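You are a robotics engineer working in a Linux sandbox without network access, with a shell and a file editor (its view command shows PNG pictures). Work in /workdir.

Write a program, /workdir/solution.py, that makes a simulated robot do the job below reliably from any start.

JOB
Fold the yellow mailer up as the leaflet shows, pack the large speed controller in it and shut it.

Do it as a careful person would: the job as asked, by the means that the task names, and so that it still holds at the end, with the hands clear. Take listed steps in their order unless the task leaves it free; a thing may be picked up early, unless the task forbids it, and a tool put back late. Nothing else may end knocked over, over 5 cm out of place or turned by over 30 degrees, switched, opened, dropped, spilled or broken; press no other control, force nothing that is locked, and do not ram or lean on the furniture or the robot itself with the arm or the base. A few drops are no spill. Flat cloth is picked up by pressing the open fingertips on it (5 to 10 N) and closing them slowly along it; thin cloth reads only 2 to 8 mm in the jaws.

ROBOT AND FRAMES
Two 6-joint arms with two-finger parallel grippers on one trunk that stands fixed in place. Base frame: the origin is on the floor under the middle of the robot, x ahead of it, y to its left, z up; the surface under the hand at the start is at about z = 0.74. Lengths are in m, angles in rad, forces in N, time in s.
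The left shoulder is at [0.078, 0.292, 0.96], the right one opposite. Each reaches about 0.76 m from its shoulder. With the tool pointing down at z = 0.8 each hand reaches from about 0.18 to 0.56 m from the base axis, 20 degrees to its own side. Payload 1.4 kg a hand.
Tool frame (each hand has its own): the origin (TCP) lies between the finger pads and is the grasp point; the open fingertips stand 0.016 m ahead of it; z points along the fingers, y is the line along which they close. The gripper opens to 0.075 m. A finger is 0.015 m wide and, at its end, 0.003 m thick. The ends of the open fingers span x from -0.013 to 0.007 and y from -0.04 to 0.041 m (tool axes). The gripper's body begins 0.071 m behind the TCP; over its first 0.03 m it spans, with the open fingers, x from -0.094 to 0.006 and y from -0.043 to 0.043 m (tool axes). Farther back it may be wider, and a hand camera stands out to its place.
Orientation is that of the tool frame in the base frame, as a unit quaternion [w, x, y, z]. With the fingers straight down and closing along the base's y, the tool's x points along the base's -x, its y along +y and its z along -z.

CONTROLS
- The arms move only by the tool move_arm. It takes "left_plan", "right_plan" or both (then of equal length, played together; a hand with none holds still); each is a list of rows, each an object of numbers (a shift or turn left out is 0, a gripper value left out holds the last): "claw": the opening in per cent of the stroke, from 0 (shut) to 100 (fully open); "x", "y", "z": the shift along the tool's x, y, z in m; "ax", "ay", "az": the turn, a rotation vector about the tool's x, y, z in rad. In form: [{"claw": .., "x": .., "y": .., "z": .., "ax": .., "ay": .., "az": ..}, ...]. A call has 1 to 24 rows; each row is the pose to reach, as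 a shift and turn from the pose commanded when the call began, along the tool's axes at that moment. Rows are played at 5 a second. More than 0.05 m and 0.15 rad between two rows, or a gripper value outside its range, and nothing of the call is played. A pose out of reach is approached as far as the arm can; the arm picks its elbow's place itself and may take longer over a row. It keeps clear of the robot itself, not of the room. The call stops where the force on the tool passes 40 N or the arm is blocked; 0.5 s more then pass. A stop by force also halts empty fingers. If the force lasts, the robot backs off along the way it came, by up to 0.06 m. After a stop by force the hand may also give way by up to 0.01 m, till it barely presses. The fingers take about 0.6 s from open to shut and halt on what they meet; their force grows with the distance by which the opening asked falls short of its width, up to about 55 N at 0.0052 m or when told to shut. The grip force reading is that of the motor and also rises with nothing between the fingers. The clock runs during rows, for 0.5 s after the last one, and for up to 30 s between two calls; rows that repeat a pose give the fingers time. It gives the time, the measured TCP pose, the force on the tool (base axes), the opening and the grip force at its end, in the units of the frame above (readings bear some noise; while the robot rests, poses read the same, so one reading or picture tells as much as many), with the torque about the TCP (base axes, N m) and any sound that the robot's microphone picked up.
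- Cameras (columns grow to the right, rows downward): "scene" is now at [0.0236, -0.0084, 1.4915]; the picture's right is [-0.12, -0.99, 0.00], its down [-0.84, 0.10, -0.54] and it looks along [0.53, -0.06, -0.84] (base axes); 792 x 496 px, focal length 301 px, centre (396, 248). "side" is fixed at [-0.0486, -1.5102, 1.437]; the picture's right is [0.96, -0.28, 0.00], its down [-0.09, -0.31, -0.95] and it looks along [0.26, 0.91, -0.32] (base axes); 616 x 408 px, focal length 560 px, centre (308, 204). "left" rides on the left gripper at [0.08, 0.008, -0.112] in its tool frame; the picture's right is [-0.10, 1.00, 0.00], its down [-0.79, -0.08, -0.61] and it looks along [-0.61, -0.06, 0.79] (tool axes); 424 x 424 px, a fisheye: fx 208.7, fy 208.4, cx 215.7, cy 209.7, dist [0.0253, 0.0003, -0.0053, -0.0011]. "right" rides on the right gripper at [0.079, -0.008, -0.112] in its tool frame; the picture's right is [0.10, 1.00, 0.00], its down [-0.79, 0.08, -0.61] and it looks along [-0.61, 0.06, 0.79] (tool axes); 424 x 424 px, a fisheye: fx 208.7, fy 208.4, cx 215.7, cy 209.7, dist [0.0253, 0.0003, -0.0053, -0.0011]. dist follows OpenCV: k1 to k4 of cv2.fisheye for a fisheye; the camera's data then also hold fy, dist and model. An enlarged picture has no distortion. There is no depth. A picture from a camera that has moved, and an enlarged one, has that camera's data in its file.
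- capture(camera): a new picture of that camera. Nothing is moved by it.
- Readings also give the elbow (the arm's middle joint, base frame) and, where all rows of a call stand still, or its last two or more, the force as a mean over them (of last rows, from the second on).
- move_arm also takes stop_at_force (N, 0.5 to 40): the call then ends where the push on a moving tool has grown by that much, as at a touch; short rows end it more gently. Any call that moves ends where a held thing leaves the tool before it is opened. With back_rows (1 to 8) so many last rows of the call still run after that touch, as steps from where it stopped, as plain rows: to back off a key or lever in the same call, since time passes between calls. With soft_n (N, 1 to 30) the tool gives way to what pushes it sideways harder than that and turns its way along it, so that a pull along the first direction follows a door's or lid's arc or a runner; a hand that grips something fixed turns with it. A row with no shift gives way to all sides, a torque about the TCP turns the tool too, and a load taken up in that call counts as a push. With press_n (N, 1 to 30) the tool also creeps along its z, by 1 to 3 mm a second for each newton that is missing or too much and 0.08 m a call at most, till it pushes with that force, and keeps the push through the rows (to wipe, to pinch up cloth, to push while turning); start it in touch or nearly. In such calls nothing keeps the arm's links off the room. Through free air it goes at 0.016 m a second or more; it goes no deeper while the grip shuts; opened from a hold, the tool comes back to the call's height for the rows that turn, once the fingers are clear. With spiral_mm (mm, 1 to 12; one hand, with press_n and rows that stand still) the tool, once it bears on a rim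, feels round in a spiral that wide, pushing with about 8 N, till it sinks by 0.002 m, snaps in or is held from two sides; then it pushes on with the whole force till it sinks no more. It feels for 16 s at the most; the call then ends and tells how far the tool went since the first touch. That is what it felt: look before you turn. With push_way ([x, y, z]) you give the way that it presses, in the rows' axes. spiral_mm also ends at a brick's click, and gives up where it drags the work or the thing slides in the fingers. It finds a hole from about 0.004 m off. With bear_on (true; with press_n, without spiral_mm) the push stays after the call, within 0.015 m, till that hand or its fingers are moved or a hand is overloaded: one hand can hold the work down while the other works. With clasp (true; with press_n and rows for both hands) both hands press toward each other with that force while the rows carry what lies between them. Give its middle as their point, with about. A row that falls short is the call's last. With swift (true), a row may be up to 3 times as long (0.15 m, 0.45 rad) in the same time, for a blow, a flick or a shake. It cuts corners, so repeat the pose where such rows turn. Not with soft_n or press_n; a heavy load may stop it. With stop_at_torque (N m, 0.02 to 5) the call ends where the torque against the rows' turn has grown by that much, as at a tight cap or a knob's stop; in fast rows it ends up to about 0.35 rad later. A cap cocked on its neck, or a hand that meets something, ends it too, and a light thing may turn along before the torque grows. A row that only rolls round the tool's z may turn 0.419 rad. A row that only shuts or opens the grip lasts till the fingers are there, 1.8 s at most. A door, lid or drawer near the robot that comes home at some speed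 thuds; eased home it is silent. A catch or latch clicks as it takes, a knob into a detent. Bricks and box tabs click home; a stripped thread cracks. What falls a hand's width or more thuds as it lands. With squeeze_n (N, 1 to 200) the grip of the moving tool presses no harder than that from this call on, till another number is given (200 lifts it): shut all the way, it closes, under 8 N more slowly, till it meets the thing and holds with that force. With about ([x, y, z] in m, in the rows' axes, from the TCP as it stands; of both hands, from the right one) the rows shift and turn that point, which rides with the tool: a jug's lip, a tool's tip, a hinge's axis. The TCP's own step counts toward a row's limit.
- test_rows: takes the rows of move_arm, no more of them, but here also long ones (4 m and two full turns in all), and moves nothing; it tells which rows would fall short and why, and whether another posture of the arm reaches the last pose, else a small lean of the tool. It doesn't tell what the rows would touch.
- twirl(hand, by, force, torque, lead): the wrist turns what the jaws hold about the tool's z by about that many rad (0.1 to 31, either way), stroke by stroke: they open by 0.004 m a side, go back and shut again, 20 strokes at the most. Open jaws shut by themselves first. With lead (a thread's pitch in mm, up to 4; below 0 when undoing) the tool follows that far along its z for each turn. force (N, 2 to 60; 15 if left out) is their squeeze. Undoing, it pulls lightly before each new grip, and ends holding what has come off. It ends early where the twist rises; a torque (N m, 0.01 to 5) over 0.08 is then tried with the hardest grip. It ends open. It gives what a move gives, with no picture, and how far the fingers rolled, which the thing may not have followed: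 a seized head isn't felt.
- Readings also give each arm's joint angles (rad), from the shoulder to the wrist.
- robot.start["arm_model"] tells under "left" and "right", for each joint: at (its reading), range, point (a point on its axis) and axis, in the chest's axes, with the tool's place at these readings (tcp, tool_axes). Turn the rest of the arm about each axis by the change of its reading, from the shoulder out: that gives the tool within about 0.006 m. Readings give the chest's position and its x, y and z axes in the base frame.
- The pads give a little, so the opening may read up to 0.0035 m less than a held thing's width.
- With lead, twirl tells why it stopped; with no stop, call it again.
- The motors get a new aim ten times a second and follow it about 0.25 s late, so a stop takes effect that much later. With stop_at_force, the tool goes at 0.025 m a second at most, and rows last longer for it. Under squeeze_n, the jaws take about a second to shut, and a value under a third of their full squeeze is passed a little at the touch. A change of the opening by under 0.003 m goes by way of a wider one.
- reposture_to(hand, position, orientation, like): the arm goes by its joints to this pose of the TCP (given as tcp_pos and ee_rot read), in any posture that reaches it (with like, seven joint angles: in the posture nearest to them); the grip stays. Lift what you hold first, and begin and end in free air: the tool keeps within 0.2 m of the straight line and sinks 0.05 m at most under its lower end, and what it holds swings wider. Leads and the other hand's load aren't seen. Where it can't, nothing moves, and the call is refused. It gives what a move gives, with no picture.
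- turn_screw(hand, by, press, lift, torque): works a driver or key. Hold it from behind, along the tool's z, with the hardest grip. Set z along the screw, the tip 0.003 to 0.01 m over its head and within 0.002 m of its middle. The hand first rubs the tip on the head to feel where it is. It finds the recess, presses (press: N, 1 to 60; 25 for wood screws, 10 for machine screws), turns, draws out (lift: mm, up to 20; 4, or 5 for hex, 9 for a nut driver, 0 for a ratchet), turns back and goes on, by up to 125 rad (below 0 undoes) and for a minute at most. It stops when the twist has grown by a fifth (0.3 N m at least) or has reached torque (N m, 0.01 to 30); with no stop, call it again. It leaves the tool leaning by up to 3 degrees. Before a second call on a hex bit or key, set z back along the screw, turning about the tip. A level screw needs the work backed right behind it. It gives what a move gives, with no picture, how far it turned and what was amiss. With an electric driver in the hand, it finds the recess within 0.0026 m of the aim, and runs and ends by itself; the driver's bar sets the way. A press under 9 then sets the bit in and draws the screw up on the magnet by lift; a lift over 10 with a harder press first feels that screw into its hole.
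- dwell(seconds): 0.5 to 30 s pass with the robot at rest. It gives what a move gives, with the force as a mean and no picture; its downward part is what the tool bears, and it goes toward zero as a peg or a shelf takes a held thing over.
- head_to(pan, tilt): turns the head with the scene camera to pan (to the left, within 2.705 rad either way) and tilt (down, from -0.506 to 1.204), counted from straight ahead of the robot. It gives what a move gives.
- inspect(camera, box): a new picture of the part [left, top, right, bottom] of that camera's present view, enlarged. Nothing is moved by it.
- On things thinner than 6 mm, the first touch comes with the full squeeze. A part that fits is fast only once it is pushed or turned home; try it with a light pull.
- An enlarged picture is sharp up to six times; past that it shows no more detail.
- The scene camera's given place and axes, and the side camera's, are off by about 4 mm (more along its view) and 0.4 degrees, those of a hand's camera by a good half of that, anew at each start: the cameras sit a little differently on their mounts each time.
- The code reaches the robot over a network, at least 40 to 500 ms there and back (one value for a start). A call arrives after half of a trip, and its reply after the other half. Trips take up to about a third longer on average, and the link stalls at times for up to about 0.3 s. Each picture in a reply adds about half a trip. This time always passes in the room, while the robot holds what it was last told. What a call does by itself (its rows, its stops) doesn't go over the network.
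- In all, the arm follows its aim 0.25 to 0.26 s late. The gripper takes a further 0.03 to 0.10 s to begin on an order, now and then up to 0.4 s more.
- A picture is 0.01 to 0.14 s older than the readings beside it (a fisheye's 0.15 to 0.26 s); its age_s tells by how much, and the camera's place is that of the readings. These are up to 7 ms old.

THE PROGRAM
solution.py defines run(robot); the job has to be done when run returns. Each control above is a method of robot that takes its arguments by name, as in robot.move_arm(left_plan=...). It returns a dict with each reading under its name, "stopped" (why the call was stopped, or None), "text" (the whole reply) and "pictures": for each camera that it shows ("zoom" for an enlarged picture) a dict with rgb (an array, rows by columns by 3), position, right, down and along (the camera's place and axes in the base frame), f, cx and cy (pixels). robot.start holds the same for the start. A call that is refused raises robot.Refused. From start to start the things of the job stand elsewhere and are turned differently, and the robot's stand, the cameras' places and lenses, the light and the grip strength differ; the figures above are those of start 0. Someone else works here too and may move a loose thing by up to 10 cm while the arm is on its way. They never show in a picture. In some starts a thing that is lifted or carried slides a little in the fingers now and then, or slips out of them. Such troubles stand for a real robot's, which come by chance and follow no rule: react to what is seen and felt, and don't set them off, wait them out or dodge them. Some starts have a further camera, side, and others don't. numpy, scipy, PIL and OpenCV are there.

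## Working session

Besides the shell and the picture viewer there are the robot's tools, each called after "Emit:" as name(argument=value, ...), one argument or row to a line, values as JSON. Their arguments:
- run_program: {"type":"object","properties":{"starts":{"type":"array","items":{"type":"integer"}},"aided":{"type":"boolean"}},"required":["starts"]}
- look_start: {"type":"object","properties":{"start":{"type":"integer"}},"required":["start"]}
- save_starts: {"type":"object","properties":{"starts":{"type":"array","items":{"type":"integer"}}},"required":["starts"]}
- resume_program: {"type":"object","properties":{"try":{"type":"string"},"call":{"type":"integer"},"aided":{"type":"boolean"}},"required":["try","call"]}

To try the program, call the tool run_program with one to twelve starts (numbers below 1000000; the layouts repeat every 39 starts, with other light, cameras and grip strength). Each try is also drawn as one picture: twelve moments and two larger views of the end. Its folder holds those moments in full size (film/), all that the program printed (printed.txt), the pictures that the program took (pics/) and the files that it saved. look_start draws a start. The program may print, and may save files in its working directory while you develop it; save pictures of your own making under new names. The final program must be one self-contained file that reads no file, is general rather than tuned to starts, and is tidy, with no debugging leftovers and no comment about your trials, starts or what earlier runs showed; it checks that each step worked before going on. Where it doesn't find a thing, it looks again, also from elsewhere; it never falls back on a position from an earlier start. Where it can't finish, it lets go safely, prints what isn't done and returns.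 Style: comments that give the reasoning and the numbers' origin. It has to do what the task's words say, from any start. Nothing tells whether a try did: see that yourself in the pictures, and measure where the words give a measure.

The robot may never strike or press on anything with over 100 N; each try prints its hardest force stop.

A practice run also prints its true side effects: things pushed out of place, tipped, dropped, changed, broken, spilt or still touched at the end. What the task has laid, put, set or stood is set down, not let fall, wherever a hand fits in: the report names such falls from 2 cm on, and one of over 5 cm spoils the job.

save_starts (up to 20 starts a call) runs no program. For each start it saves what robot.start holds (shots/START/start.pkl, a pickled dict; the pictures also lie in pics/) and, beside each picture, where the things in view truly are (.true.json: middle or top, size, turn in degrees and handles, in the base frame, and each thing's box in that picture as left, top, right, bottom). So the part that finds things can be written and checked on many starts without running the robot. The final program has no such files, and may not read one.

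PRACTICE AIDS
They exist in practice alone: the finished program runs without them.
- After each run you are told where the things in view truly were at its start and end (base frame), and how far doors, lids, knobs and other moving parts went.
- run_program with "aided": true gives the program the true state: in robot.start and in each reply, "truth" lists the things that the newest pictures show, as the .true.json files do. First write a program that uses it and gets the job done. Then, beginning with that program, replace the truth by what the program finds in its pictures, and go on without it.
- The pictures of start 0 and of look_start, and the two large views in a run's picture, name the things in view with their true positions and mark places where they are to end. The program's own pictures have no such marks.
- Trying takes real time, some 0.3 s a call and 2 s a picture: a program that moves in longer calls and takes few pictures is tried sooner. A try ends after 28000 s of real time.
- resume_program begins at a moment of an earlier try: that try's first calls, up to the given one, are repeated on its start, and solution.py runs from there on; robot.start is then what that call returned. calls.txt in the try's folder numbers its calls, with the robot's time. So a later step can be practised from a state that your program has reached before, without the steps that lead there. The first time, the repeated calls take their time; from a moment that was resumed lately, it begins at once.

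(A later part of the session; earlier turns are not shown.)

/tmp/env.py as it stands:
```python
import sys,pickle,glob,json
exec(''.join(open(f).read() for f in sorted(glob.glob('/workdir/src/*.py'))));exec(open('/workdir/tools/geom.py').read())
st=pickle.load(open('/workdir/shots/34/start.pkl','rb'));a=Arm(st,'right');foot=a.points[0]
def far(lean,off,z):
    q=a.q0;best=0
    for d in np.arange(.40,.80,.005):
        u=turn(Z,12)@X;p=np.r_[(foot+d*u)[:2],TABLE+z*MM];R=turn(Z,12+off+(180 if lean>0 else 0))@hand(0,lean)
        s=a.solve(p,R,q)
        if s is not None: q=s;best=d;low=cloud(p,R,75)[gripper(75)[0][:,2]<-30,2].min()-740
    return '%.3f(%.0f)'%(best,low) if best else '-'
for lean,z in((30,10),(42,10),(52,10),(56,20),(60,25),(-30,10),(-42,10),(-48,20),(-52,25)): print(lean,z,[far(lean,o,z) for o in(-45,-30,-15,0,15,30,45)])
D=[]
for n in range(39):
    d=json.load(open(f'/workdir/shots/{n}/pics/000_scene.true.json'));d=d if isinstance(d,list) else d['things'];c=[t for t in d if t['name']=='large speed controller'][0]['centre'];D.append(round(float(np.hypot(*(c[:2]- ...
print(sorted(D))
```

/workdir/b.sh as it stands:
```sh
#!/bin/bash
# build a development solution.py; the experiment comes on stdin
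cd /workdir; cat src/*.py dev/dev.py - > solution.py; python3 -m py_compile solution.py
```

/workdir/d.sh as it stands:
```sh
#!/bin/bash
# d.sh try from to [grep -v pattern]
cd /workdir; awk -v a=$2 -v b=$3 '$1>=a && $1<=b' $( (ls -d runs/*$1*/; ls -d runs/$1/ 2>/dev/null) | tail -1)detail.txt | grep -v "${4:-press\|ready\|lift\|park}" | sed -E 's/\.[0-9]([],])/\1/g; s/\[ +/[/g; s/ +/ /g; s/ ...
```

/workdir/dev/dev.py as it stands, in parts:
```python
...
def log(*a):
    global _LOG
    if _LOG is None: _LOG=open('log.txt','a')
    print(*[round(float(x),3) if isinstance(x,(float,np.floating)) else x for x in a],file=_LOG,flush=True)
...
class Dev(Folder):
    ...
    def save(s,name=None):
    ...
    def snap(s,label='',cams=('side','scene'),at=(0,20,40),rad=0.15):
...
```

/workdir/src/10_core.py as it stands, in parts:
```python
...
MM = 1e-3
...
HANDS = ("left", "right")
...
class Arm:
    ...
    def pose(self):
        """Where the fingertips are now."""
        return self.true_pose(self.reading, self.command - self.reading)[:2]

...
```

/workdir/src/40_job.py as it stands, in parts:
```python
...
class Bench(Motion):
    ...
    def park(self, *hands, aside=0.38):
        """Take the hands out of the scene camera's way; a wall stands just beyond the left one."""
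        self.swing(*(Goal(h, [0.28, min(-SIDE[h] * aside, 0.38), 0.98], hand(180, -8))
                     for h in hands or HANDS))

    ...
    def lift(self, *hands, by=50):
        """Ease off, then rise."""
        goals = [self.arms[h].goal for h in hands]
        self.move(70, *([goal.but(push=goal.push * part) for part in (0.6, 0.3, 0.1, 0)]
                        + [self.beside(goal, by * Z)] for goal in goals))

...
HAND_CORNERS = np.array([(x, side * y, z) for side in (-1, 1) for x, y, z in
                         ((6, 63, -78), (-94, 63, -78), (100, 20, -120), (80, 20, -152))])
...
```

```bash
cd /workdir && cp solution.py old/solution_119.py && cat dev/dev.py && cat src/35_table.py && for d in runs/*_start*; do n=${d##*start}; n=${n%%_*}; [ $((n%39)) = 23 ] && echo -n "$d "; done
```

```text
# ================= development only
import pickle, json, os, time, traceback
np.set_printoptions(precision=1, suppress=True, linewidth=200)
_LOG=None;SEEN_A={};SEEN_P={};CKS={}
import lzma
def log(*a):
    global _LOG
    if _LOG is None: _LOG=open('log.txt','a')
    print(*[round(float(x),3) if isinstance(x,(float,np.floating)) else x for x in a],file=_LOG,flush=True)
SHORT={'front wall':'F','back wall':'B','lid':'lid','tuck flap':'flap'}
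for s_ in('left','right'):
    for a_,b_ in {'outer wall':'O','wall top':'T','inner wall':'I','front ear':'fe','back ear':'be','lid wing':'w'}.items(): SHORT[s_+' '+a_]=s_[0]+b_
class Spy:
    def __init__(s,robot,n=0):
        s.r=robot;s.start=robot.start;s.Refused=robot.Refused;s.n=n;s.truth=robot.start.get('truth');s.clock=0;s.last=None
    def __getattr__(s,name):
        f=getattr(s.r,name)
        def g(**k):
            r=f(**k);s.n+=1
            if r.get('truth'): s.truth=r['truth']
            s.clock=r.get('clock',s.clock)
            if name in('move_arm','dwell'):
                s.last=r
                ex=[l for l in r['text'].split('\n') if not l.startswith(('clock','left_','right_','chest','head','left joints','right joints'))]
                ex=[e[:200 if 'reach' in e else 45 if 'held thing' in e else 90] for e in ex if not e.startswith('stops so far')]
                if ex: log('  !!',s.n,ex)
            return r
        return g
class Dev(Folder):
    rec=None;options={}
    def __init__(s,robot):
        super().__init__(Spy(robot));s.rec=[]
    def save(s,name=None):
        d={k:v for k,v in vars(s).items() if k not in('robot','rec','table')}
        def plain(o):
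            if type(o).__module__==Folder.__module__: return ('__obj__',type(o).__name__,plain(vars(o)))
            if isinstance(o,dict): return {k:plain(v) for k,v in o.items() if k!='rgb'}
            if isinstance(o,list): return [plain(v) for v in o]
            return o
        if s.table and 'table' not in CKS: CKS['table']=plain(s.table)
        CKS[s.robot.n]=pickle.dumps(plain(d))
        if name: log('CHECKPOINT',name,'call',s.robot.n,'t',s.robot.clock)
    @classmethod
    def load(cls,robot,path):
        if isinstance(path,str): n,d=pickle.load(open('/workdir/runs/'+path,'rb'))
        else:
            import glob;n=path[1];C=pickle.loads(lzma.decompress(open('/workdir/runs/%s/cks.pkl'%path[0],'rb').read()));d=pickle.loads(C[n]);d['table']=C.get('table')
        def back(o):
            if isinstance(o,tuple) and len(o)==3 and isinstance(o[0],str) and o[0]=='__obj__':
                x=object.__new__(globals()[o[1]]);vars(x).update(back(o[2]));return x
            if isinstance(o,dict): return {k:back(v) for k,v in o.items()}
            if isinstance(o,list): return [back(v) for v in o]
            return o
        s=object.__new__(cls);vars(s).update(back(d));s.robot=Spy(robot,n);s.rec=[];s.heard=[];s.carrying=False;s.bad_grasps=0
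        for a in s.arms.values():
            if not hasattr(a,'stopped'): a.stopped=False
        return s
    def true(s):
        T={t['name']:t for t in s.robot.truth or []}
        A={SHORT[n[14:]]:t['now'] for n,t in T.items() if 'now' in t and n[14:] in SHORT}
        return T,A
    def more_truth(s,names):
        for n in sorted(names):
            if n not in[LONG[k] for k in s.true()[1]]:
                had=s.robot.truth;u,v=s.scene.project(s.place.to_base(panel_corners(s.folds)[list(PANELS).index(n)].mean(0)))
                s.robot.inspect(camera='scene',box=[int(u-12),int(v-10),int(u+12),int(v+10)]);s.robot.truth=had+s.robot.truth
    def close_up(s,*a):
        s.robot.pic=super().close_up(*a);return s.robot.pic
    def hand_picture(s,h):
        p=super().hand_picture(h)
        if s.arms[h].gap>20: s.keep('hand',p,place=vars(s.controller),box=vars(s.place),folds=s.folds)
        return p
    def keep(s,kind,pic,**k):
        pickle.dump(dict(pic={**vars(pic),'rgb':pic.rgb.astype('u1')},truth=s.true(),**k),open('%s_%04d.pkl'%(kind,s.robot.n),'wb'))
    def find_blank(s):
        super().find_blank();m=s.true()[0].get('yellow mailer')
        if m: s.offset=s.place.origin[:2]-m['centre'][:2]
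        log(s.robot.n,'blank %.3f %.3f %.1f'%(s.place.x,s.place.y,s.place.yaw),s.offset*1000 if m else '');s.save()
    def find_controller(s):
        try: super().find_controller()
        finally: s.keep('ctl',s.robot.pic,place=vars(s.controller) if s.controller else None)
        c=s.true()[0].get('large speed controller');p=s.controller
        log(s.robot.n,'ctl %.3f %.3f %.0f'%(p.x,p.y,p.yaw),(c['centre'],c['yaw'],c['tilt']) if c else '');s.save()
    def lay_out(s,*a):
        if not(RESUME and len(s.arms['right'].sightings)>4): super().lay_out(*a)
    def raise_front(s,st):
        if s.folds['back']<65: super().raise_front(st)
    def fold_back(s):
        if s.folds['right back ear']<30: super().fold_back()
    def fold_side(s,h):
        if not(RESUME and s.folds['left outer']>80): super().fold_side(h)
    def fold_ears(s,h):
        if s.folds['right outer']<25: super().fold_ears(h)
    def clear_controller(s,*a):
        if not(s.folds['left wing']>80 and s.controller.near(s.place,60,180)): super().clear_controller(*a)
    def pack(s):
        if s.folds['flap']<20: super().pack()
    def shift(s,st):
        s.shifts=getattr(s,'shifts',0)+1 if getattr(s,'run',0)==RESUME else 1;s.run=RESUME
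        if RESUME and(s.shifts==1 and s.folds['front']>10 or s.shifts==2 and s.folds['back']>65 or s.folds['right back ear']>30): return
        super().shift(st)
    def survey(s):
        if RESUME: return
        super().survey();s.keep('table',s.scene,place=vars(s.place),ctl=vars(s.controller));log('table %.2f %.2f'%(s.table.near,s.table.right),['%.3f %.3f'%(p.x,p.y) for p in s.stations()])
    def see(s,*ch):
        before=dict(place=vars(s.place),folds=dict(s.folds),choices=ch);err=None
        try: super().see(*ch)
        except Failed as e: err=e
        if s.robot.truth: s.more_truth({k for g in ch if g for k in g[0]})
        s.keep('see',s.robot.pic,offset=getattr(s,'offset',0),**before);T,A=s.true();m=T.get('yellow mailer');o=''
        if m:
            tp=Place(*(m['centre'][:2]+s.offset),m['yaw']);o='ERR%s %.1f t%s '%(tp.to_own(s.place.origin)[:2],wrap(s.place.yaw-tp.yaw),m['tilt'])+' '.join('%s:%.0f/%.0f'%(k,s.folds[LONG[k]],v) for k,v in A.items() if abs(s.folds[LONG[k]]-v)>3.5)
            if TRUST:
                if err or not s.place.near(tp,2,1): s.place=tp;s.folds=before['folds']
                s.folds.update({LONG[k]:v for k,v in A.items()});err=None
        log(s.robot.n,'see t%.0f %.3f %.3f %.1f'%(s.robot.clock,s.place.x,s.place.y,s.place.yaw),' '.join('%s=%.0f'%(k,s.folds[n]) for k,n in LONG.items() if abs(s.folds[n]-SEEN_F.get(n,0))>2.5),o);SEEN_F.update({n:v for n,v in s.folds.items() if abs(v-SEEN_F.get(n,0))>2.5});s.save()
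        if err: raise err
    def ensure(s,what,done,step,look,*a):
        def logged():
            log(s.robot.n,'>>',what);s.save()
            try: step()
            except Exception as e: log('  TROUBLE',[f.name for f in traceback.extract_tb(e.__traceback__)[1:-1]],repr(e)[:70]);raise
        super().ensure(what,done,logged,look,*a)
    def calibrate(s,h,n):
        a=s.arms[h];g=s.at(h,(118,0,6),hand(360,35,-8),place=Place(.34,.065,-90));q=s.reach(g)
        super().calibrate(h,n);log(s.robot.n,'cal',h,len(a.sightings),'moved',((a.true_pose(q)[0]-g.p)*1000).round(),'res %.1f'%np.abs([A@a.errors-b for A,b in a.sightings] or 0).max())
    def tell(s,label='',only=None):
        s.save();T,A=s.true();m=T.get('yellow mailer');o=''
        if m and s.place: o='m%s %.0f t%s'%(np.round(s.place.to_own(m['centre'])).astype(int).tolist(),m['yaw']-s.place.yaw,m['tilt'])
        tips=' '.join('%s%s'%(h[0].upper(),np.round(s.place.to_own(a.pose()[0]),1).tolist())+'f%s'%np.round(a.force@s.place.R).astype(int).tolist()+('w%.0f g%.0f'%(a.width,s.robot.last[h+'_grasp_force'] if s.robot.last else 0) if a.width>2 else '') for h,a in s.arms.items() if a.pose()[0][2]<0.96 and np.linalg.norm(a.pose()[0]-SEEN_P.get(h,0))>.0015 or a.pose()[0][2]<0.85 and a.width>2);SEEN_P.update({h:a.pose()[0] for h,a in s.arms.items()})
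        detail(s.robot.n,label,tips.replace(', ',','),o.replace(', ',','),' '.join(f'{k}={v:.1f}' if abs(v)<5 else f'{k}={v:.0f}' for k,v in sorted(A.items()) if abs(v-SEEN_A.get(k,0))>.8));SEEN_A.update({k:v for k,v in A.items() if abs(v-SEEN_A.get(k,0))>.8})
    def snap(s,label='',cams=('side','scene'),at=(0,20,40),rad=0.15):
        p=s.place.to_base(at);ims=[]
        for c in cams:
            if c in HANDS: im=s.robot.capture(camera=c)['pictures'][c]['rgb']
            else:
                if c=='side' and not hasattr(s,'sidecam'): s.sidecam=Picture(s.robot.capture(camera='side')['pictures']['side'])
                cam=s.scene if c=='scene' else s.sidecam
                u,v=cam.project(p);r=rad*cam.focal[0]/((p-cam.p)@cam.R[:,2]);W,H=cam.size
                im=s.robot.inspect(camera=c,box=[int(max(0,u-r)),int(max(0,v-r*.66)),int(min(W,u+r)),int(min(H,v+r*.66))])['pictures']['zoom']['rgb']
            ims.append(cv2.resize(np.asarray(im),None,fx=400/im.shape[0],fy=400/im.shape[0],interpolation=cv2.INTER_AREA))
        im=np.ascontiguousarray((255*(np.hstack(ims)[...,::-1]/255.)**.75).astype('u1'));cv2.putText(im,f'{s.robot.n} {label}',(5,25),0,.9,(255,255,0),2)
        cv2.imwrite(f'snap_{s.robot.n:04d}.jpg',im);s.tell('snap '+str(label))
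    def follow(s,tracks,*a,**k):
        super().follow(tracks,*a,**k)
        fr=[f for f in traceback.extract_stack()[:-1] if f.name not in('move','swing','follow','work','settle')][-1]
        s.tell('%s:%d'%(fr.name,fr.lineno)+''.join(' lag%s'%np.round((s.arms[h].pose()[0]-s.arms[h].goal.p)@s.place.R*1000).astype(int) for h in tracks)) if s.place else 0
    def seen_lid(s):
        v=super().seen_lid();log(s.robot.n,'seen_lid',v,{k:round(x,1) for k,x in s.true()[1].items() if k in('lid','flap','F','B')});return v
def detail(*a): print(*a,file=open('detail.txt','a'))
LONG={'F':'front','B':'back','lid':'lid','flap':'flap',**{h[0]+b:h+' '+a for h in HANDS for a,b in{'outer':'O','top':'T','inner':'I','front ear':'fe','back ear':'be','wing':'w'}.items()}};SEEN_F={};TRUST=True
def run(robot):
    j=Dev.load(robot,RESUME) if RESUME else Dev(robot)
    try: experiment(j);log('DONE')
    except Exception as e: log('EXC',[(f.name,f.lineno) for f in traceback.extract_tb(e.__traceback__)[1:]],repr(e)[:200])
    open('cks.pkl','wb').write(lzma.compress(pickle.dumps(CKS),preset=1))
RESUME=None;ANG={};SKIP=[]
def tab(j,h):
    A=j.true()[1];k=h[0]
    if not all(k+c in A for c in 'OTI'): return '?'
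    a=np.radians(np.cumsum([A[k+c] for c in 'OTI']));L=np.array([53,6.8,53.1]);r=j.robot.last
    return 'x%.1f z%.1f O%.1f w%.1f g%.0f h%.0f'%(83.3+L@np.cos(a),L@np.sin(a),A[k+'O'],r[h+'_width']*1000,r[h+'_grasp_force'],j.tips(h)[2])+(' CLICK' if 'click' in j.heard else '')
def _grip(s,h,gap,**k):
    Folder.grip(s,h,gap,**k)
    if 2<gap<16: detail(s.robot.n,'GRIP',h[0],gap,tab(s,h))
Dev.grip=_grip


# ---------------------------------------------------------------- the controller and the table

# Corners of the controller's black base, red heat sink and fan (half length, half width, top).
CONTROLLER = np.array([(sx * x, sy * y, z) for sx in (-1, 1) for sy in (-1, 1) for x, y, z in
                       ((29, 23, 0), (29, 23, 19), (25, 21, 29), (16, 16, 37))], float)
FAN_HUB = np.array([(x, y, 37) for x in (-8, 8) for y in (-8, 8)], float)


def is_red(rgb):
    return rgb[..., 0] > 1.8 * rgb[..., 1] + 12


def is_black_or_red(rgb):
    """Both are far poorer in green than the table and the mat; so is card in the shade."""
    _, g, b = np.moveaxis(rgb, -1, 0)
    light = np.percentile(g, 75)
    return is_red(rgb) | (g < 0.45 * light) & ~(is_yellow(rgb) & (g - b > 0.08 * light))


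def spot_controller(picture):
    """The middles of the three patches most like the controller: small, dark, partly red."""
    view, grid = top_view(picture, MIDDLE, 450, 3)
    dark, red = np.float32(is_black_or_red(view)), np.float32(is_red(view))
    core, wide = cv2.blur(dark, (15, 15)), cv2.blur(dark, (41, 41))
    score = core - wide + np.interp(cv2.blur(red, (15, 15)), (0, 0.1, 0.5, 0.7), (-1, 0, 0, -1))
    for _ in range(3):
        behind = grid[np.unravel_index(score.argmax(), score.shape)]
        score[np.linalg.norm(grid - behind, axis=-1) < 0.05] = -2
        # Its middle is 19 mm above the table, so nearer to the camera than the patch it hides.
        yield Place(*(behind + (picture.p - behind) * 19 * MM / (picture.p[2] - TABLE))[:2])


def fit_controller(picture, around, reach):
    """The controller's place within reach mm of around, or None if it isn't there."""
    share, place = match_silhouette(picture, is_black_or_red, [CONTROLLER], around,
                                    range(0, 180, 3), reach, 1)
    view = top_view(picture, place, 80, 1)[0]
    whole, hub = (silhouette(picture.p, [place.to_base(part)], place, 80, 1) > 0
                  for part in (CONTROLLER, FAN_HUB))
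    # It has light surroundings, unlike a patch of floor; card all round tints its sides brown.
    border = grow(whole, 12) > grow(whole, 4)
    if (is_black_or_red(view)[border].mean() > 0.55
            or share < (0.4 if is_yellow(view[border]).mean() > 0.7 else 0.55)):
        return None
    # A third of it looks red, but not the hub of its fan; a motor is red in the middle.
    red = is_red(view)
    least = 0.08 if picture.dist is None else 0.02      # a hand's fisheye blurs the red fins
    return place if least < red[whole].mean() < 0.55 and red[hub].mean() < 0.5 else None


class Table:
    """Where there is room on the table, from one picture with the hands out of the way."""

    REACH, CELL = 480, 4

    def __init__(self, picture, blank, controller):
        view, self.grid = top_view(picture, MIDDLE, self.REACH, self.CELL)
        xs, self.ys = self.grid[:, 0, 0], self.grid[0, :, 1]
        parts = [blank.to_base(corners) for corners in panel_corners({})]
        ours = grow(self.mask(parts + [controller.to_base(CONTROLLER)], picture.p), 3) > 0
        beige = np.median(view[(grow(ours, 5) > 0) & ~ours], axis=0)
        r, g, b = np.moveaxis(view / beige, -1, 0)
        mat = cv2.medianBlur(np.uint8((g > 1.3 * r) & (g > 0.3)), 5) > 0
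        # The bare table is smooth; print, edges and other things show sharp contrast.
        sharp = cv2.morphologyEx(g, cv2.MORPH_GRADIENT, np.ones((3, 3))) > 0.3 * g
        odd = (g < 0.3) | (np.abs(b - g) > 0.25 * g) | (r > 1.25 * g)
        self.taken = (sharp | odd) & ~ours & (grow(np.uint8(mat), 1) == 0)
        ahead = (np.abs(self.ys - 0.08) < 0.24) & ~ours & ~mat
        off_table = (self.taken & ahead).sum(axis=1) > 0.5 * ahead.sum(axis=1)
        # The table's near edge, the mat's left edge, and along y the nearest thing behind.
        self.near = xs[(xs < 0.36) & off_table].max(initial=0.19)
        self.right = self.ys[(mat.sum(axis=0) > 15) & (self.ys < 0)].max(initial=-0.45)
        by_mat = xs[:, None] < xs[mat.sum(axis=1) > 5].max(initial=0) + 0.01
        behind = self.taken & (xs > 0.5)[:, None] & ~(by_mat & (self.ys < self.right + 0.01))
        self.far = np.where(behind.any(axis=0), xs[behind.argmax(axis=0)], xs[-1])
        # What only looks bare beyond these bounds is not; of the mat, only the rim is free.
        self.taken |= ((xs[:, None] <= self.near) | (xs[:, None] >= self.far)
                       | by_mat & (self.ys < self.right - 0.05))

    def mask(self, parts, eye=MIDDLE.origin + 100 * Z):
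        return silhouette(eye, parts, MIDDLE, self.REACH, self.CELL)

    def room_behind(self, points):
        """How far (m) these points could go away from the robot."""
        return np.min(np.interp(points[:, 1], self.ys, self.far) - points[:, 0])

    def route(self, start, end):
        """Places that lead the flat blank from start to end, clear of the mat and the leaflet."""
        angle, way = wrap(end.yaw - start.yaw), end.origin - start.origin
        count = 1 + int(max(abs(angle) / 10, np.linalg.norm(way) / 0.03))
        places = [start]
        for part in np.arange(1, count) / count:
            x, y, _ = start.origin + part * way
            yaw = start.yaw + part * angle
            y += max(0, self.right + 0.015 - Place(x, y, yaw).to_base(RIM_POINTS)[:, 1].min())
            x += np.clip(self.room_behind(Place(x, y, yaw).to_base(RIM_POINTS)) - 0.025, -0.05, 0)
            places.append(Place(x, y, yaw))
        return places + [end]
runs/082_start23 runs/083_start23 runs/087_start23 runs/088_start23 runs/092_start23 runs/094_start23 runs/095_start23 runs/096_start23 runs/100_start62 runs/113_start218 runs/120_start1895 
```

```bash
cd /workdir && for d in runs/095_start23 runs/096_start23 runs/100_start62; do echo $d; grep -A1 "table\|slide the mailer on" $d/log.txt | grep -v "^--" | cut -c1-120; done; grep -h "^table" runs/10[0-6]*/log.txt runs/09[4-9]*/log.txt 2>/dev/null| cut -c1-20 | sort | uniq -c; printf 'TRUST=False\ndef experiment(j): j.do_job()\n' | ./b.sh
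```

```text
runs/095_start23
runs/096_start23
runs/100_start62
table 0.19 -0.14 ['0.285 0.079', '0.350 0.079', '0.395 0.065']
15 cal left 4 moved [ 3. -4.  9.] res 0.6
186 >> slide the mailer on
195 see t390 0.350 0.081 -89.5 B=34 lI=5 rI=4 ERR[-0.2  0.4] 0.5 t0 lbe:0/9
301 >> slide the mailer on
310 see t647 0.294 0.079 -90.7 lI=1 ERR[0.4 0.1] 0.3 t0 lI:1/6
328 >> slide the mailer on
337 see t713 0.390 0.066 -86.8 B=82 ERR[-0.9  1.4] 0.2 t0 lI:1/6
      2 table 0.19 -0.13 ['0
      1 table 0.19 -0.14 ['0
      3 table 0.19 -0.23 ['0
      1 table 0.19 -0.24 ['0
     10 table 0.19 -0.28 ['0
      1 table 0.19 -0.34 ['0
      3 table 0.20 -0.13 ['0
      1 table 0.20 -0.14 ['0
      2 table 0.20 -0.18 ['0
      6 table 0.20 -0.23 ['0
      1 table 0.20 -0.24 ['0
      5 table 0.20 -0.28 ['0
      1 table 0.20 -0.29 ['0
      2 table 0.20 -0.33 ['0
      3 table 0.20 -0.34 ['0
      1 table 0.21 -0.23 ['0
      1 table 0.21 -0.24 ['0
      1 table 0.21 -0.33 ['0
      1 table 0.25 -0.13 ['0
      2 table 0.25 -0.18 ['0
      3 table 0.25 -0.19 ['0
      2 table 0.25 -0.28 ['0
      2 table 0.25 -0.29 ['0
      1 table 0.30 -0.18 ['0
      1 table 0.30 -0.23 ['0
      1 table 0.30 -0.24 ['0
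      2 table 0.32 -0.29 ['0
```

Emit:
run_program(
  starts=[1895],
  aided=true,
)

```text
start 1895: the program ran to its end; ended at 730 s after 336 calls; force stops 0; side effects: none; picture: runs/121_start1895/film.png
truly, at the start (base frame, m): yellow mailer middle [0.326, 0.329, 0.741], turned -105.0 degrees; large speed controller middle [0.286, -0.036, 0.758], turned -164.0 degrees; yellow mailer inside top [0.33, 0.328, 0.743], turned -105.0 degrees; yellow mailer right inner wall middle [0.281, 0.166, 0.741], turned to -0.0 degrees (shut 90.0, open 0.0); yellow mailer right wall top middle [0.289, 0.194, 0.741], turned to -0.0 degrees (shut 90.0, open 0.0); yellow mailer left front ear middle [0.279, 0.448, 0.741], turned to -0.0 degrees (shut 90.0, open 0.0); yellow mailer front wall middle [0.251, 0.349, 0.741], turned to 0.0 degrees (shut 90.0, open 0.0); yellow mailer right outer wall middle [0.297, 0.223, 0.741], turned to -0.0 degrees (shut 90.0, open 0.0); yellow mailer left outer wall middle [0.355, 0.435, 0.741], turned to -0.0 degrees (shut 90.0, open 0.0); yellow mailer left wall top middle [0.363, 0.463, 0.741], turned to -0.0 degrees (shut 90.0, open 0.0); yellow mailer right back ear middle [0.373, 0.21, 0.741], turned to 0.0 degrees (shut 90.0, open 0.0); yellow mailer left inner wall middle [0.371, 0.491, 0.741], turned to -0.0 degrees (shut 90.0, open 0.0); orange plug middle [0.267, -0.199, 0.746], turned 0.0 degrees; yellow mailer right front ear middle [0.225, 0.251, 0.741], turned to -0.0 degrees (shut 90.0, open 0.0); red plug middle [0.212, -0.201, 0.746], turned 0.0 degrees; blue plug middle [0.322, -0.199, 0.746], turned 0.0 degrees
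truly, at the end (base frame, m): yellow mailer middle [0.383, 0.065, 0.742], turned -91.0 degrees; large speed controller middle [0.567, -0.082, 0.758], turned 101.0 degrees; yellow mailer inside top [0.387, 0.065, 0.743], turned -91.0 degrees; blue plug middle [0.322, -0.199, 0.746], turned 0.0 degrees; yellow mailer right inner wall middle [0.379, -0.104, 0.744], turned to 6.7 degrees (shut 90.0, open 0.0); yellow mailer left inner wall middle [0.387, 0.234, 0.744], turned to 6.0 degrees (shut 90.0, open 0.0); yellow mailer right wall top middle [0.38, -0.075, 0.742], turned to -1.3 degrees (shut 90.0, open 0.0); yellow mailer right lid wing middle [0.447, -0.028, 0.844], turned to 0.0 degrees (shut 90.0, open 0.0); yellow mailer left wall top middle [0.387, 0.205, 0.742], turned to -1.3 degrees (shut 90.0, open 0.0); orange plug middle [0.267, -0.199, 0.746], turned 0.0 degrees; yellow mailer left front ear middle [0.327, 0.168, 0.766], turned to -13.5 degrees (shut 90.0, open 0.0); yellow mailer left lid wing middle [0.451, 0.154, 0.844], turned to 0.1 degrees (shut 90.0, open 0.0); yellow mailer right front ear middle [0.322, -0.035, 0.766], turned to -13.5 degrees (shut 90.0, open 0.0); yellow mailer right outer wall middle [0.38, -0.045, 0.742], turned to 0.2 degrees (shut 90.0, open 0.0); yellow mailer right back ear middle [0.44, -0.038, 0.766], turned to -12.0 degrees (shut 90.0, open 0.0); yellow mailer left outer wall middle [0.386, 0.175, 0.742], turned to 0.1 degrees (shut 90.0, open 0.0)
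truly, parts that move: yellow mailer right inner wall turns from 90 (shut) to 0 (open) degrees: -0 at the start, -0 to 28.7 on the way, 6.7 at the end; yellow mailer right wall top turns from 90 (shut) to 0 (open) degrees: -0 at the start, -3.4 to 7.7 on the way, -1.3 at the end; yellow mailer left front ear turns from 90 (shut) to 0 (open) degrees: -0 at the start, -30.1 to 1.3 on the way, -13.5 at the end; yellow mailer front wall turns from 90 (shut) to 0 (open) degrees: 0 at the start, 0 to 147.4 on the way, 86.4 at the end; yellow mailer right outer wall turns from 90 (shut) to 0 (open) degrees: -0 at the start, -1.5 to 1.5 on the way, 0.2 at the end; yellow mailer left outer wall turns from 90 (shut) to 0 (open) degrees: -0 at the start, -1.4 to 1 on the way, 0.1 at the end; yellow mailer left wall top turns from 90 (shut) to 0 (open) degrees: -0 at the start, -2.9 to 11.1 on the way, -1.3 at the end; yellow mailer right back ear turns from 90 (shut) to 0 (open) degrees: 0 at the start, -27.8 to 0 on the way, -12 at the end
```

```bash
cd /workdir && grep table runs/121_start1895/log.txt; tail -14 runs/121_start1895/log.txt | cut -c1-200; ./d.sh 121_start1895 298 328 "ready\|park"
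```

```text
table 0.19 -0.14 ['0.285 0.079', '0.350 0.079', '0.395 0.065']
273 see t583 0.374 0.078 -92.2 F=86 lfe=-13 rfe=-14 ERR[-0.4  0.3] -0.2 t0 
273 >> slide the mailer on
282 see t606 0.294 0.080 -90.0 lI=2 ERR[0.7 0.8] -0.0 t0 lI:2/6 lbe:0/11
282 >> fold the back wall
300 see t650 0.294 0.080 -90.0 B=87 lbe=-10 rbe=-12 ERR[0.5 1. ] 0.0 t0 lI:2/6
300 >> slide the mailer on
309 see t674 0.378 0.068 -91.4 B=83 ERR[0.3 1.4] 0.6 t0 lI:2/6
309 >> slide the mailer on
318 see t693 0.385 0.064 -91.3  ERR[-0.1  1.3] -0.3 t0 
318 >> slide the mailer on
327 see t711 0.381 0.063 -90.4  ERR[0.6 0.9] 0.6 t0 
327 >> slide the mailer on
336 see t730 0.385 0.062 -91.3  ERR[0.1 1.1] -0.3 t0 
EXC [('experiment', 2227), ('do_job', 2038), ('shift', 2160), ('shift', 1420), ('ensure', 2182), ('ensure', 1166)] Failed('could not slide the mailer on: it did not stay so')
301 press112 lag[-1 0 -1] lag[4 -8 0] L[-167,-10,50]f[-1,-3,1] R[171,-17,50]f[0,-3,0] m[-3,-1,2] 
302 press113 lag[0 3 1] lag[1 -3 0] L[-167,-7,13]f[0,0,2] R[167,-13,13]f[-1,0,2] m[-3,-1,2] 
303 press115 lag[0 3 2] lag[1 -2 2] L[-167,-7,8]f[-1,-1,5] R[167,-11,7]f[0,-1,6] m[-3,-1,3] lI=4.0 lO=-1.1 lT=-2.9 rI=4.0 rO=-0.8 rT=-3.1
304 slide257 lag[-3 5 2] lag[-2 -24 1] L[-154,86,7]f[-2,-7,8] R[179,74,7]f[-6,-13,10] m[8,81,3] -1 t0 
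305 slide262 lag[-3 8 1] lag[-2 -23 2] L[-154,89,7]f[-3,1,5] m[9,83,3] -2 t0 
306 slide262 lag[-3 8 2] lag[-3 -22 1] m[9,83,3] -2 t0 
307 lift121 lag[-3 1 -2] lag[1 2 0] L[-153,82,54]f[0,0,-2] R[182,101,55]f[1,0,-1] m[9,82,2] -2 t0 lI=6 lO=0.2 lT=-1.3 rI=7 rO=0.1 rT=-1.4
310 press112 lag[1 1 -1] lag[0 0 -1] L[-166,-9,49]f[1,-4,1] R[167,-10,50]f[1,-4,1] m[-3,-2,2] -1 t0 
311 press113 lag[-1 -1 -1] lag[-1 -1 0] L[-167,-10,12]f[1,0,2] R[166,-11,13]f[0,0,2] m[-3,-2,2] -1 t0 
312 press115 lag[-1 1 2] lag[1 -2 2] L[-167,-9,8]f[0,0,5] R[167,-12,8]f[-1,0,6] m[-3,-2,3] -1 t0 lI=3.9 lO=-1.1 lT=-2.9 rI=4.0 rO=-0.8 rT=-3.1
313 slide257 lag[-1 5 1] lag[1 -21 1] L[-163,-0,7]f[-3,1,5] R[171,-0,7]f[-4,-12,10] m[1,6,3] 
314 slide262 lag[0 5 1] lag[1 -21 1] m[1,6,3] 
315 slide262 lag[0 5 2] lag[1 -20 0] m[1,6,3] 
316 lift121 lag[1 0 2] lag[-2 -1 1] L[-162,-5,57]f[0,1,-3] R[167,19,56]f[0,0,-2] m[2,5,2] lI=6 lO=0.2 lT=-1.3 rI=7 rO=0.1 rT=-1.4
319 press112 lag[-2 0 -1] lag[0 1 0] L[-168,-9,50]f[0,-4,1] R[167,-9,50]f[1,-4,0] m[-2,-2,2] 
320 press113 lag[0 -1 -1] lag[0 1 0] L[-167,-10,11]f[0,0,2] R[166,-8,12]f[0,1,2] m[-2,-2,2] 
321 press115 lag[-1 0 2] lag[0 0 2] L[-168,-9,7]f[1,-1,4] R[167,-9,7]f[0,2,6] m[-2,-2,3] lI=4.0 lO=-1.1 lT=-2.8 rI=4.1 rO=-1.1 rT=-3.0
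322 slide257 lag[0 -5 2] lag[1 -20 1] L[-167,-17,7]f[1,6,6] R[167,-7,7]f[-4,-12,8] m[-2,-4,3] 1 t0 
323 slide262 lag[0 -5 2] lag[1 -20 1] m[-2,-4,3] 1 t0 
324 slide262 lag[-2 -4 2] lag[1 -20 1] L[-169,-16,8]f[0,4,10] m[-2,-4,3] 1 t0 
325 lift121 lag[0 1 1] lag[-4 -2 1] L[-167,-11,56]f[-1,1,-3] R[161,10,56]f[0,0,-2] m[-2,-5,2] lI=6 lO=0.1 lT=-1.3 rI=7 rO=0.2 rT=-1.3
328 press112 lag[1 -2 0] lag[0 -1 0] L[-166,-11,51]f[0,-4,1] R[167,-11,50]f[1,-4,0] m[-3,-1,2] -1 t0 
```

```bash
cd /workdir && ./b.sh <<'E'
RESUME=("121_start1895",314);TRUST=False
def experiment(j):
    try: j.snap('blocked',cams=('side','scene','right'),at=(310,50,30),rad=0.13)
    except Exception as e: log(repr(e)); j.snap('blocked',cams=('scene','right'),at=(310,50,30),rad=0.13)
    log([(t['name'],t.get('centre'),t.get('size')) for t in j.robot.truth if 'mailer' not in t['name']])
    p,R=j.arms['right'].pose();log(p*1000,R.round(3).tolist());log((p+HAND_CORNERS*MM@R.T)*1000)
    j.lift(*HANDS);j.park()
    j.snap('free',cams=('scene',),at=(310,50,30),rad=0.13)
    log([(t['name'],t.get('centre'),t.get('size')) for t in j.robot.truth if 'mailer' not in t['name']])
E
```

```text
(no output)
```

Emit:
resume_program(
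  try="121_start1895",
  call=314,
  aided=true,
)

```text
start 1895: the program ran to its end; ended at 694 s after 7 calls; force stops 0; side effects: none; picture: runs/122_start1895/film.png
truly, at the start (base frame, m): yellow mailer middle [0.326, 0.329, 0.741], turned -105.0 degrees; large speed controller middle [0.286, -0.036, 0.758], turned -164.0 degrees; yellow mailer inside top [0.33, 0.328, 0.743], turned -105.0 degrees; yellow mailer right inner wall middle [0.281, 0.166, 0.741], turned to -0.0 degrees (shut 90.0, open 0.0); yellow mailer right wall top middle [0.289, 0.194, 0.741], turned to -0.0 degrees (shut 90.0, open 0.0); yellow mailer left front ear middle [0.279, 0.448, 0.741], turned to -0.0 degrees (shut 90.0, open 0.0); yellow mailer front wall middle [0.251, 0.349, 0.741], turned to 0.0 degrees (shut 90.0, open 0.0); yellow mailer right outer wall middle [0.297, 0.223, 0.741], turned to -0.0 degrees (shut 90.0, open 0.0); yellow mailer left outer wall middle [0.355, 0.435, 0.741], turned to -0.0 degrees (shut 90.0, open 0.0); yellow mailer left wall top middle [0.363, 0.463, 0.741], turned to -0.0 degrees (shut 90.0, open 0.0); yellow mailer right back ear middle [0.373, 0.21, 0.741], turned to 0.0 degrees (shut 90.0, open 0.0); yellow mailer left inner wall middle [0.371, 0.491, 0.741], turned to -0.0 degrees (shut 90.0, open 0.0); orange plug middle [0.267, -0.199, 0.746], turned 0.0 degrees; yellow mailer right front ear middle [0.225, 0.251, 0.741], turned to -0.0 degrees (shut 90.0, open 0.0); red plug middle [0.212, -0.201, 0.746], turned 0.0 degrees; blue plug middle [0.322, -0.199, 0.746], turned 0.0 degrees
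truly, at the end (base frame, m): yellow mailer middle [0.383, 0.066, 0.742], turned -91.0 degrees; large speed controller middle [0.567, -0.082, 0.758], turned 101.0 degrees; yellow mailer inside top [0.387, 0.066, 0.743], turned -91.0 degrees; orange plug middle [0.267, -0.431, 0.746], turned 180.0 degrees; blue plug middle [0.322, -0.431, 0.746], turned 180.0 degrees; orange lead middle [0.27, -0.315, 0.743]; red plug middle [0.212, -0.429, 0.746], turned 180.0 degrees; blue lead middle [0.325, -0.315, 0.743]; red lead middle [0.215, -0.315, 0.743]; orange plug middle [0.267, -0.199, 0.746], turned 0.0 degrees; blue plug middle [0.322, -0.199, 0.746], turned 0.0 degrees; yellow mailer left inner wall middle [0.387, 0.235, 0.744], turned to 6.0 degrees (shut 90.0, open 0.0); red plug middle [0.212, -0.201, 0.746], turned 0.0 degrees; yellow mailer left front ear middle [0.327, 0.169, 0.766], turned to -13.5 degrees (shut 90.0, open 0.0); yellow mailer left lid wing middle [0.45, 0.156, 0.844], turned to 0.1 degrees (shut 90.0, open 0.0); yellow mailer left wall top middle [0.386, 0.206, 0.742], turned to -1.3 degrees (shut 90.0, open 0.0)
truly, parts that move: yellow mailer right inner wall turns from 90 (shut) to 0 (open) degrees: -0 at the start, -0 to 28.7 on the way, 6.7 at the end; yellow mailer right wall top turns from 90 (shut) to 0 (open) degrees: -0 at the start, -3.4 to 7.7 on the way, -1.3 at the end; yellow mailer left front ear turns from 90 (shut) to 0 (open) degrees: -0 at the start, -30.1 to 1.3 on the way, -13.5 at the end; yellow mailer front wall turns from 90 (shut) to 0 (open) degrees: 0 at the start, 0 to 147.4 on the way, 86.4 at the end; yellow mailer right outer wall turns from 90 (shut) to 0 (open) degrees: -0 at the start, -1.5 to 1.5 on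 the way, 0.2 at the end; yellow mailer left outer wall turns from 90 (shut) to 0 (open) degrees: -0 at the start, -1.4 to 1 on the way, 0.1 at the end; yellow mailer left wall top turns from 90 (shut) to 0 (open) degrees: -0 at the start, -2.9 to 11.1 on the way, -1.3 at the end; yellow mailer right back ear turns from 90 (shut) to 0 (open) degrees: 0 at the start, -27.8 to 0 on the way, -12 at the end
```

```bash
cd /workdir && cut -c1-900 runs/122_start1895/log.txt; python3 - <<'E'
from PIL import Image;import glob
ims=[Image.open(f) for f in sorted(glob.glob('/workdir/runs/122_start1895/snap*.jpg'))]
out=Image.new('RGB',(max(i.width for i in ims),sum(i.height for i in ims)));y=0
for i in ims: out.paste(i,(0,y));y+=i.height
out.save('/workdir/view/a.png')
E
```

```text
[('large speed controller', [0.567, -0.082, 0.758], [0.058, 0.046, 0.037]), ('blue plug', [0.322, -0.199, 0.746], [0.011, 0.011, 0.047])]
[ 373.1 -102.6  746.7] [[-0.155, -0.94, -0.304], [-0.832, -0.042, 0.554], [-0.533, 0.339, -0.775]]
[[ 455.1 -148.1  782.7]
 [ 470.6  -64.9  836. ]
 [ 412.9 -251.3  779.6]
 [ 425.7 -252.4  815.1]
 [ 336.6 -153.4  825.3]
 [ 352.1  -70.2  878.7]
 [ 375.3 -253.   793.2]
 [ 388.1 -254.1  828.7]]
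[('large speed controller', [0.567, -0.082, 0.758], [0.058, 0.046, 0.037]), ('blue plug', [0.322, -0.431, 0.746], [0.011, 0.011, 0.047]), ('orange lead', [0.27, -0.315, 0.743], None), ('blue lead', [0.325, -0.315, 0.743], None), ('red lead', [0.215, -0.315, 0.743], None), ('orange plug', [0.267, -0.199, 0.746], [0.011, 0.011, 0.047]), ('blue plug', [0.322, -0.199, 0.746], [0.011, 0.011, 0.047]), ('red plug', [0.212, -0.201, 0.746], [0.011, 0.011, 0.042])]
DONE
```

View /workdir/view/a.png

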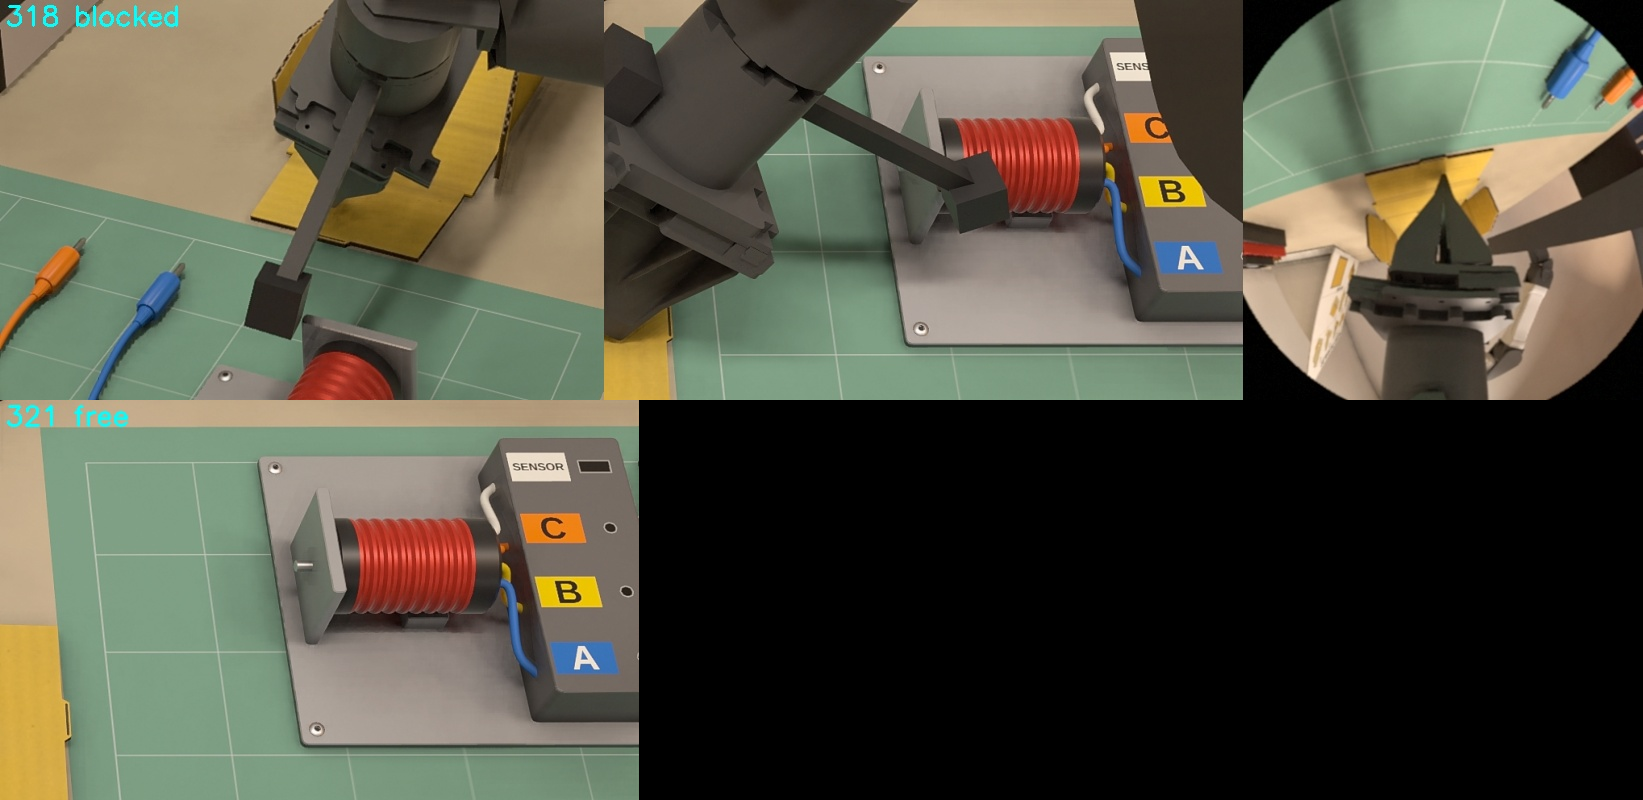

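```bash
cd /workdir && cat tools/dry.py; cat tools/env.py | head -30; cat tools/ed.py; ls runs/122_start1895/pics; ls shots | tr '\n' ' '
```

```text
# offline kinematic dry run of the whole job: dry.py starts...
import sys,pickle,glob,json,traceback
from multiprocessing import Pool
src=''.join(open(f).read() for f in sorted(glob.glob('/workdir/src/*.py')));exec(src);exec(open('/workdir/tools/geom.py').read())
class FakeRobot:
    Refused=KeyError
    def __init__(s,st): s.start=st
    def __getattr__(s,n): return lambda **k: {'text':'heard: click','stopped':None}
class Dry(Folder):
    def read(s,*a): pass
    def latch(s,h): super().latch(h);s.heard=['click']
    def find_blank(s): pass
    def find_controller(s): pass
    def hand_picture(s,h): return None
    def seen_lid(s): s.swing(s.at("left", (135, -15, 45), hand(360, 40), STROKE));s.ready("left");return 90
    def see(s,*a): pass
    def calibrate(s,h,n):
        super().calibrate(h,n);s.arms[h].sightings=[0]*s.n;s.out.append("FAILcal%d"%s.n) if s.n<4 else 0;s.n=0
    def set_controller_down(s,g):
        super().set_controller_down(g);b=np.degrees(np.arctan2(g.R[1,0],g.R[0,0]));s.controller=Place(*(g.p-turn(Z,b)@X*.009)[:2],b)
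        if not s.controller.near(s.place,50,180): s.out.append('ctl(%.2f,%.2f)'%(s.controller.x,s.controller.y))
    def slide(s,*a): super().slide(*a);s.out.append('s')
    def back_off(s): raise
    def grip(s,h,gap,**o):
        super().grip(h,gap,**o)
        if o: s.arms[h].width=46
    def play(s,plans,**o):
        for i in range(len(next(iter(plans.values())))):
            for h in plans: s.arms[h].command,s.arms[h].gap=plans[h][i];s.arms[h].width=46 if s.carrying and h=='right' else s.arms[h].gap
            if i%3==0:
                P={h:cloud(*a.chain(a.command)[:2],a.width)[::3] for h,a in s.arms.items()};Lk={h:links(a,a.command) for h,a in s.arms.items()}
                s.note('keep',min(cKDTree(Lk['left']).query(Lk['right'])[0].min()-105,*[cKDTree(Lk[h]).query(P[OTHER[h]])[0].min()-55 for h in HANDS]),5)
                s.note('deck',min(deck(P[h]).min() for h in HANDS)-10,3)
    def note(s,kind,v,lim):
        if v<lim: k=kind+':'+s.where;s.bad[k]=min(s.bad.get(k,999),v)
    def follow(s,tracks,*a,**k):
        fr=[f for f in traceback.extract_stack() if f.filename=='<string>' and f.name not in('move','swing','follow','press','lift','settle','work')][-1];s.where='%s%d'%(fr.name,fr.lineno)
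        super().follow(tracks,False);n=len(next(iter(tracks.values())))
        for i in list(range(0,n,3))+[n-1]:
            for h in tracks: s.arms[h].reading=tracks[h][i][0];s.arms[h].width=46 if s.carrying and h=='right' else tracks[h][i][1].gap
            P={h:cloud(*a.true_pose(a.reading)[:2],a.width) for h,a in s.arms.items()}
            s.note('hands',cKDTree(P['left']).query(P['right'][::2],distance_upper_bound=30)[0].min(),8)
            for h in tracks:
                a=s.arms[h];s.note('lim',100*np.abs(a.limits-a.reading[:,None]).min(),4)
                s.note('table',P[h][gripper(a.width)[0][:,2]<-30,2].min()-740,8)
                s.env.append((s.where,h,(P[h][::9]-s.place.origin*1000).astype('i2')))
def one(n):
    global fit_camera,fit_controller
    st=pickle.load(open(f'/workdir/shots/{n}/start.pkl','rb'));d=json.load(open(f'/workdir/shots/{n}/pics/000_scene.true.json'));d=d if isinstance(d,list) else d['things'];T={t['name']:t for t in d}
    j=Dry(FakeRobot(st));j.bad={};j.out=[];j.env=[];j.n=0;j.scene=Picture(st['pictures']['scene'])
    f=glob.glob(f'/workdir/tables/{n}.pkl')
    if f: vars(j.scene).update(pickle.load(open(f[0],'rb'))['pic']);j.scene.rgb=np.float32(j.scene.rgb)
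    j.place,j.controller=[Place(*T[k]['centre'][:2],T[k]['yaw']) for k in('yellow mailer','large speed controller')]
    def fit_camera(*a): j.n+=1;return 0
    fit_controller=lambda *a:j.controller
    if not f:
        old=j.survey
        def sv(): old();j.table.far[:]=j.table.near+.42;j.table.taken[:]=(j.table.grid[...,1]<j.table.right-.08)|(j.table.grid[...,0]<j.table.near)
        j.survey=sv
    try: j.do_job()
    except Failed as e: j.out.append('FAIL %s %s'%(e,['%s%d'%(f.name,f.lineno) for f in traceback.extract_tb(e.__traceback__) if f.filename=='<string>'][-4:-1]))
    return n,j.out,j.bad,j.env,['%.2f,%.2f'%(p.x,p.y) for p in j.stations()[:2]]
if __name__=='__main__':
    R=Pool().map(one,[int(a) for a in sys.argv[1:]] or range(39));B={}
    for n,out,bad,env,st in R:
        if any('FAIL' in o for o in out) or sys.argv[1:]: print(n,*st,*out,end='; ')
        for k,v in bad.items(): B.setdefault(k,[]).append((round(v),n))
    print()
    for k,v in B.items(): print(k,len(v),sorted(v)[:3])
    pickle.dump([r[3] for r in R[:4]],open('/tmp/env.pkl','wb'))
import pickle,numpy as np,glob
src=''.join(open(f).read() for f in sorted(glob.glob('/workdir/src/*.py'))).split('\n')
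env=pickle.load(open('/tmp/env.pkl','rb'))[0];D={}
for n,h,P in env:
    if h=='right':
        Q=P[(P[:,2]<62)&((P[:,1]<-235)|(P[:,0]>110))]
        if len(Q): D.setdefault(n,[]).append(Q)
import re
for n,v in D.items():
    Q=np.vstack(v);print(n,Q.min(0),Q.max(0),src[int(re.search(r'\d+$',n)[0])-1].strip()[:70])
import glob
def rep(old,new):
    hits=[f for f in glob.glob('/workdir/src/*.py')+['/workdir/dev/dev.py'] if old in open(f).read()]
    assert len(hits)==1 and open(hits[0]).read().count(old)==1,(hits,old)
    s=open(hits[0]).read();open(hits[0],'w').write(s.replace(old,new))
def between(f,a,b,new):
    s=open(f).read();i=s.index(a);j=s.index(b,i);open(f,'w').write(s[:i]+new+s[j:])
J,S='/workdir/src/40_job.py','/workdir/src/50_steps.py'
363_side.json
363_side.png
364_zoom.json
364_zoom.png
365_zoom.json
365_zoom.png
366_right.json
366_right.png
369_zoom.json
369_zoom.png
0 1 10 11 12 13 14 15 16 17 18 19 2 20 21 22 23 24 25 26 27 28 29 3 30 31 32 33 34 35 36 37 38 4 5 6 7 8 9 
```

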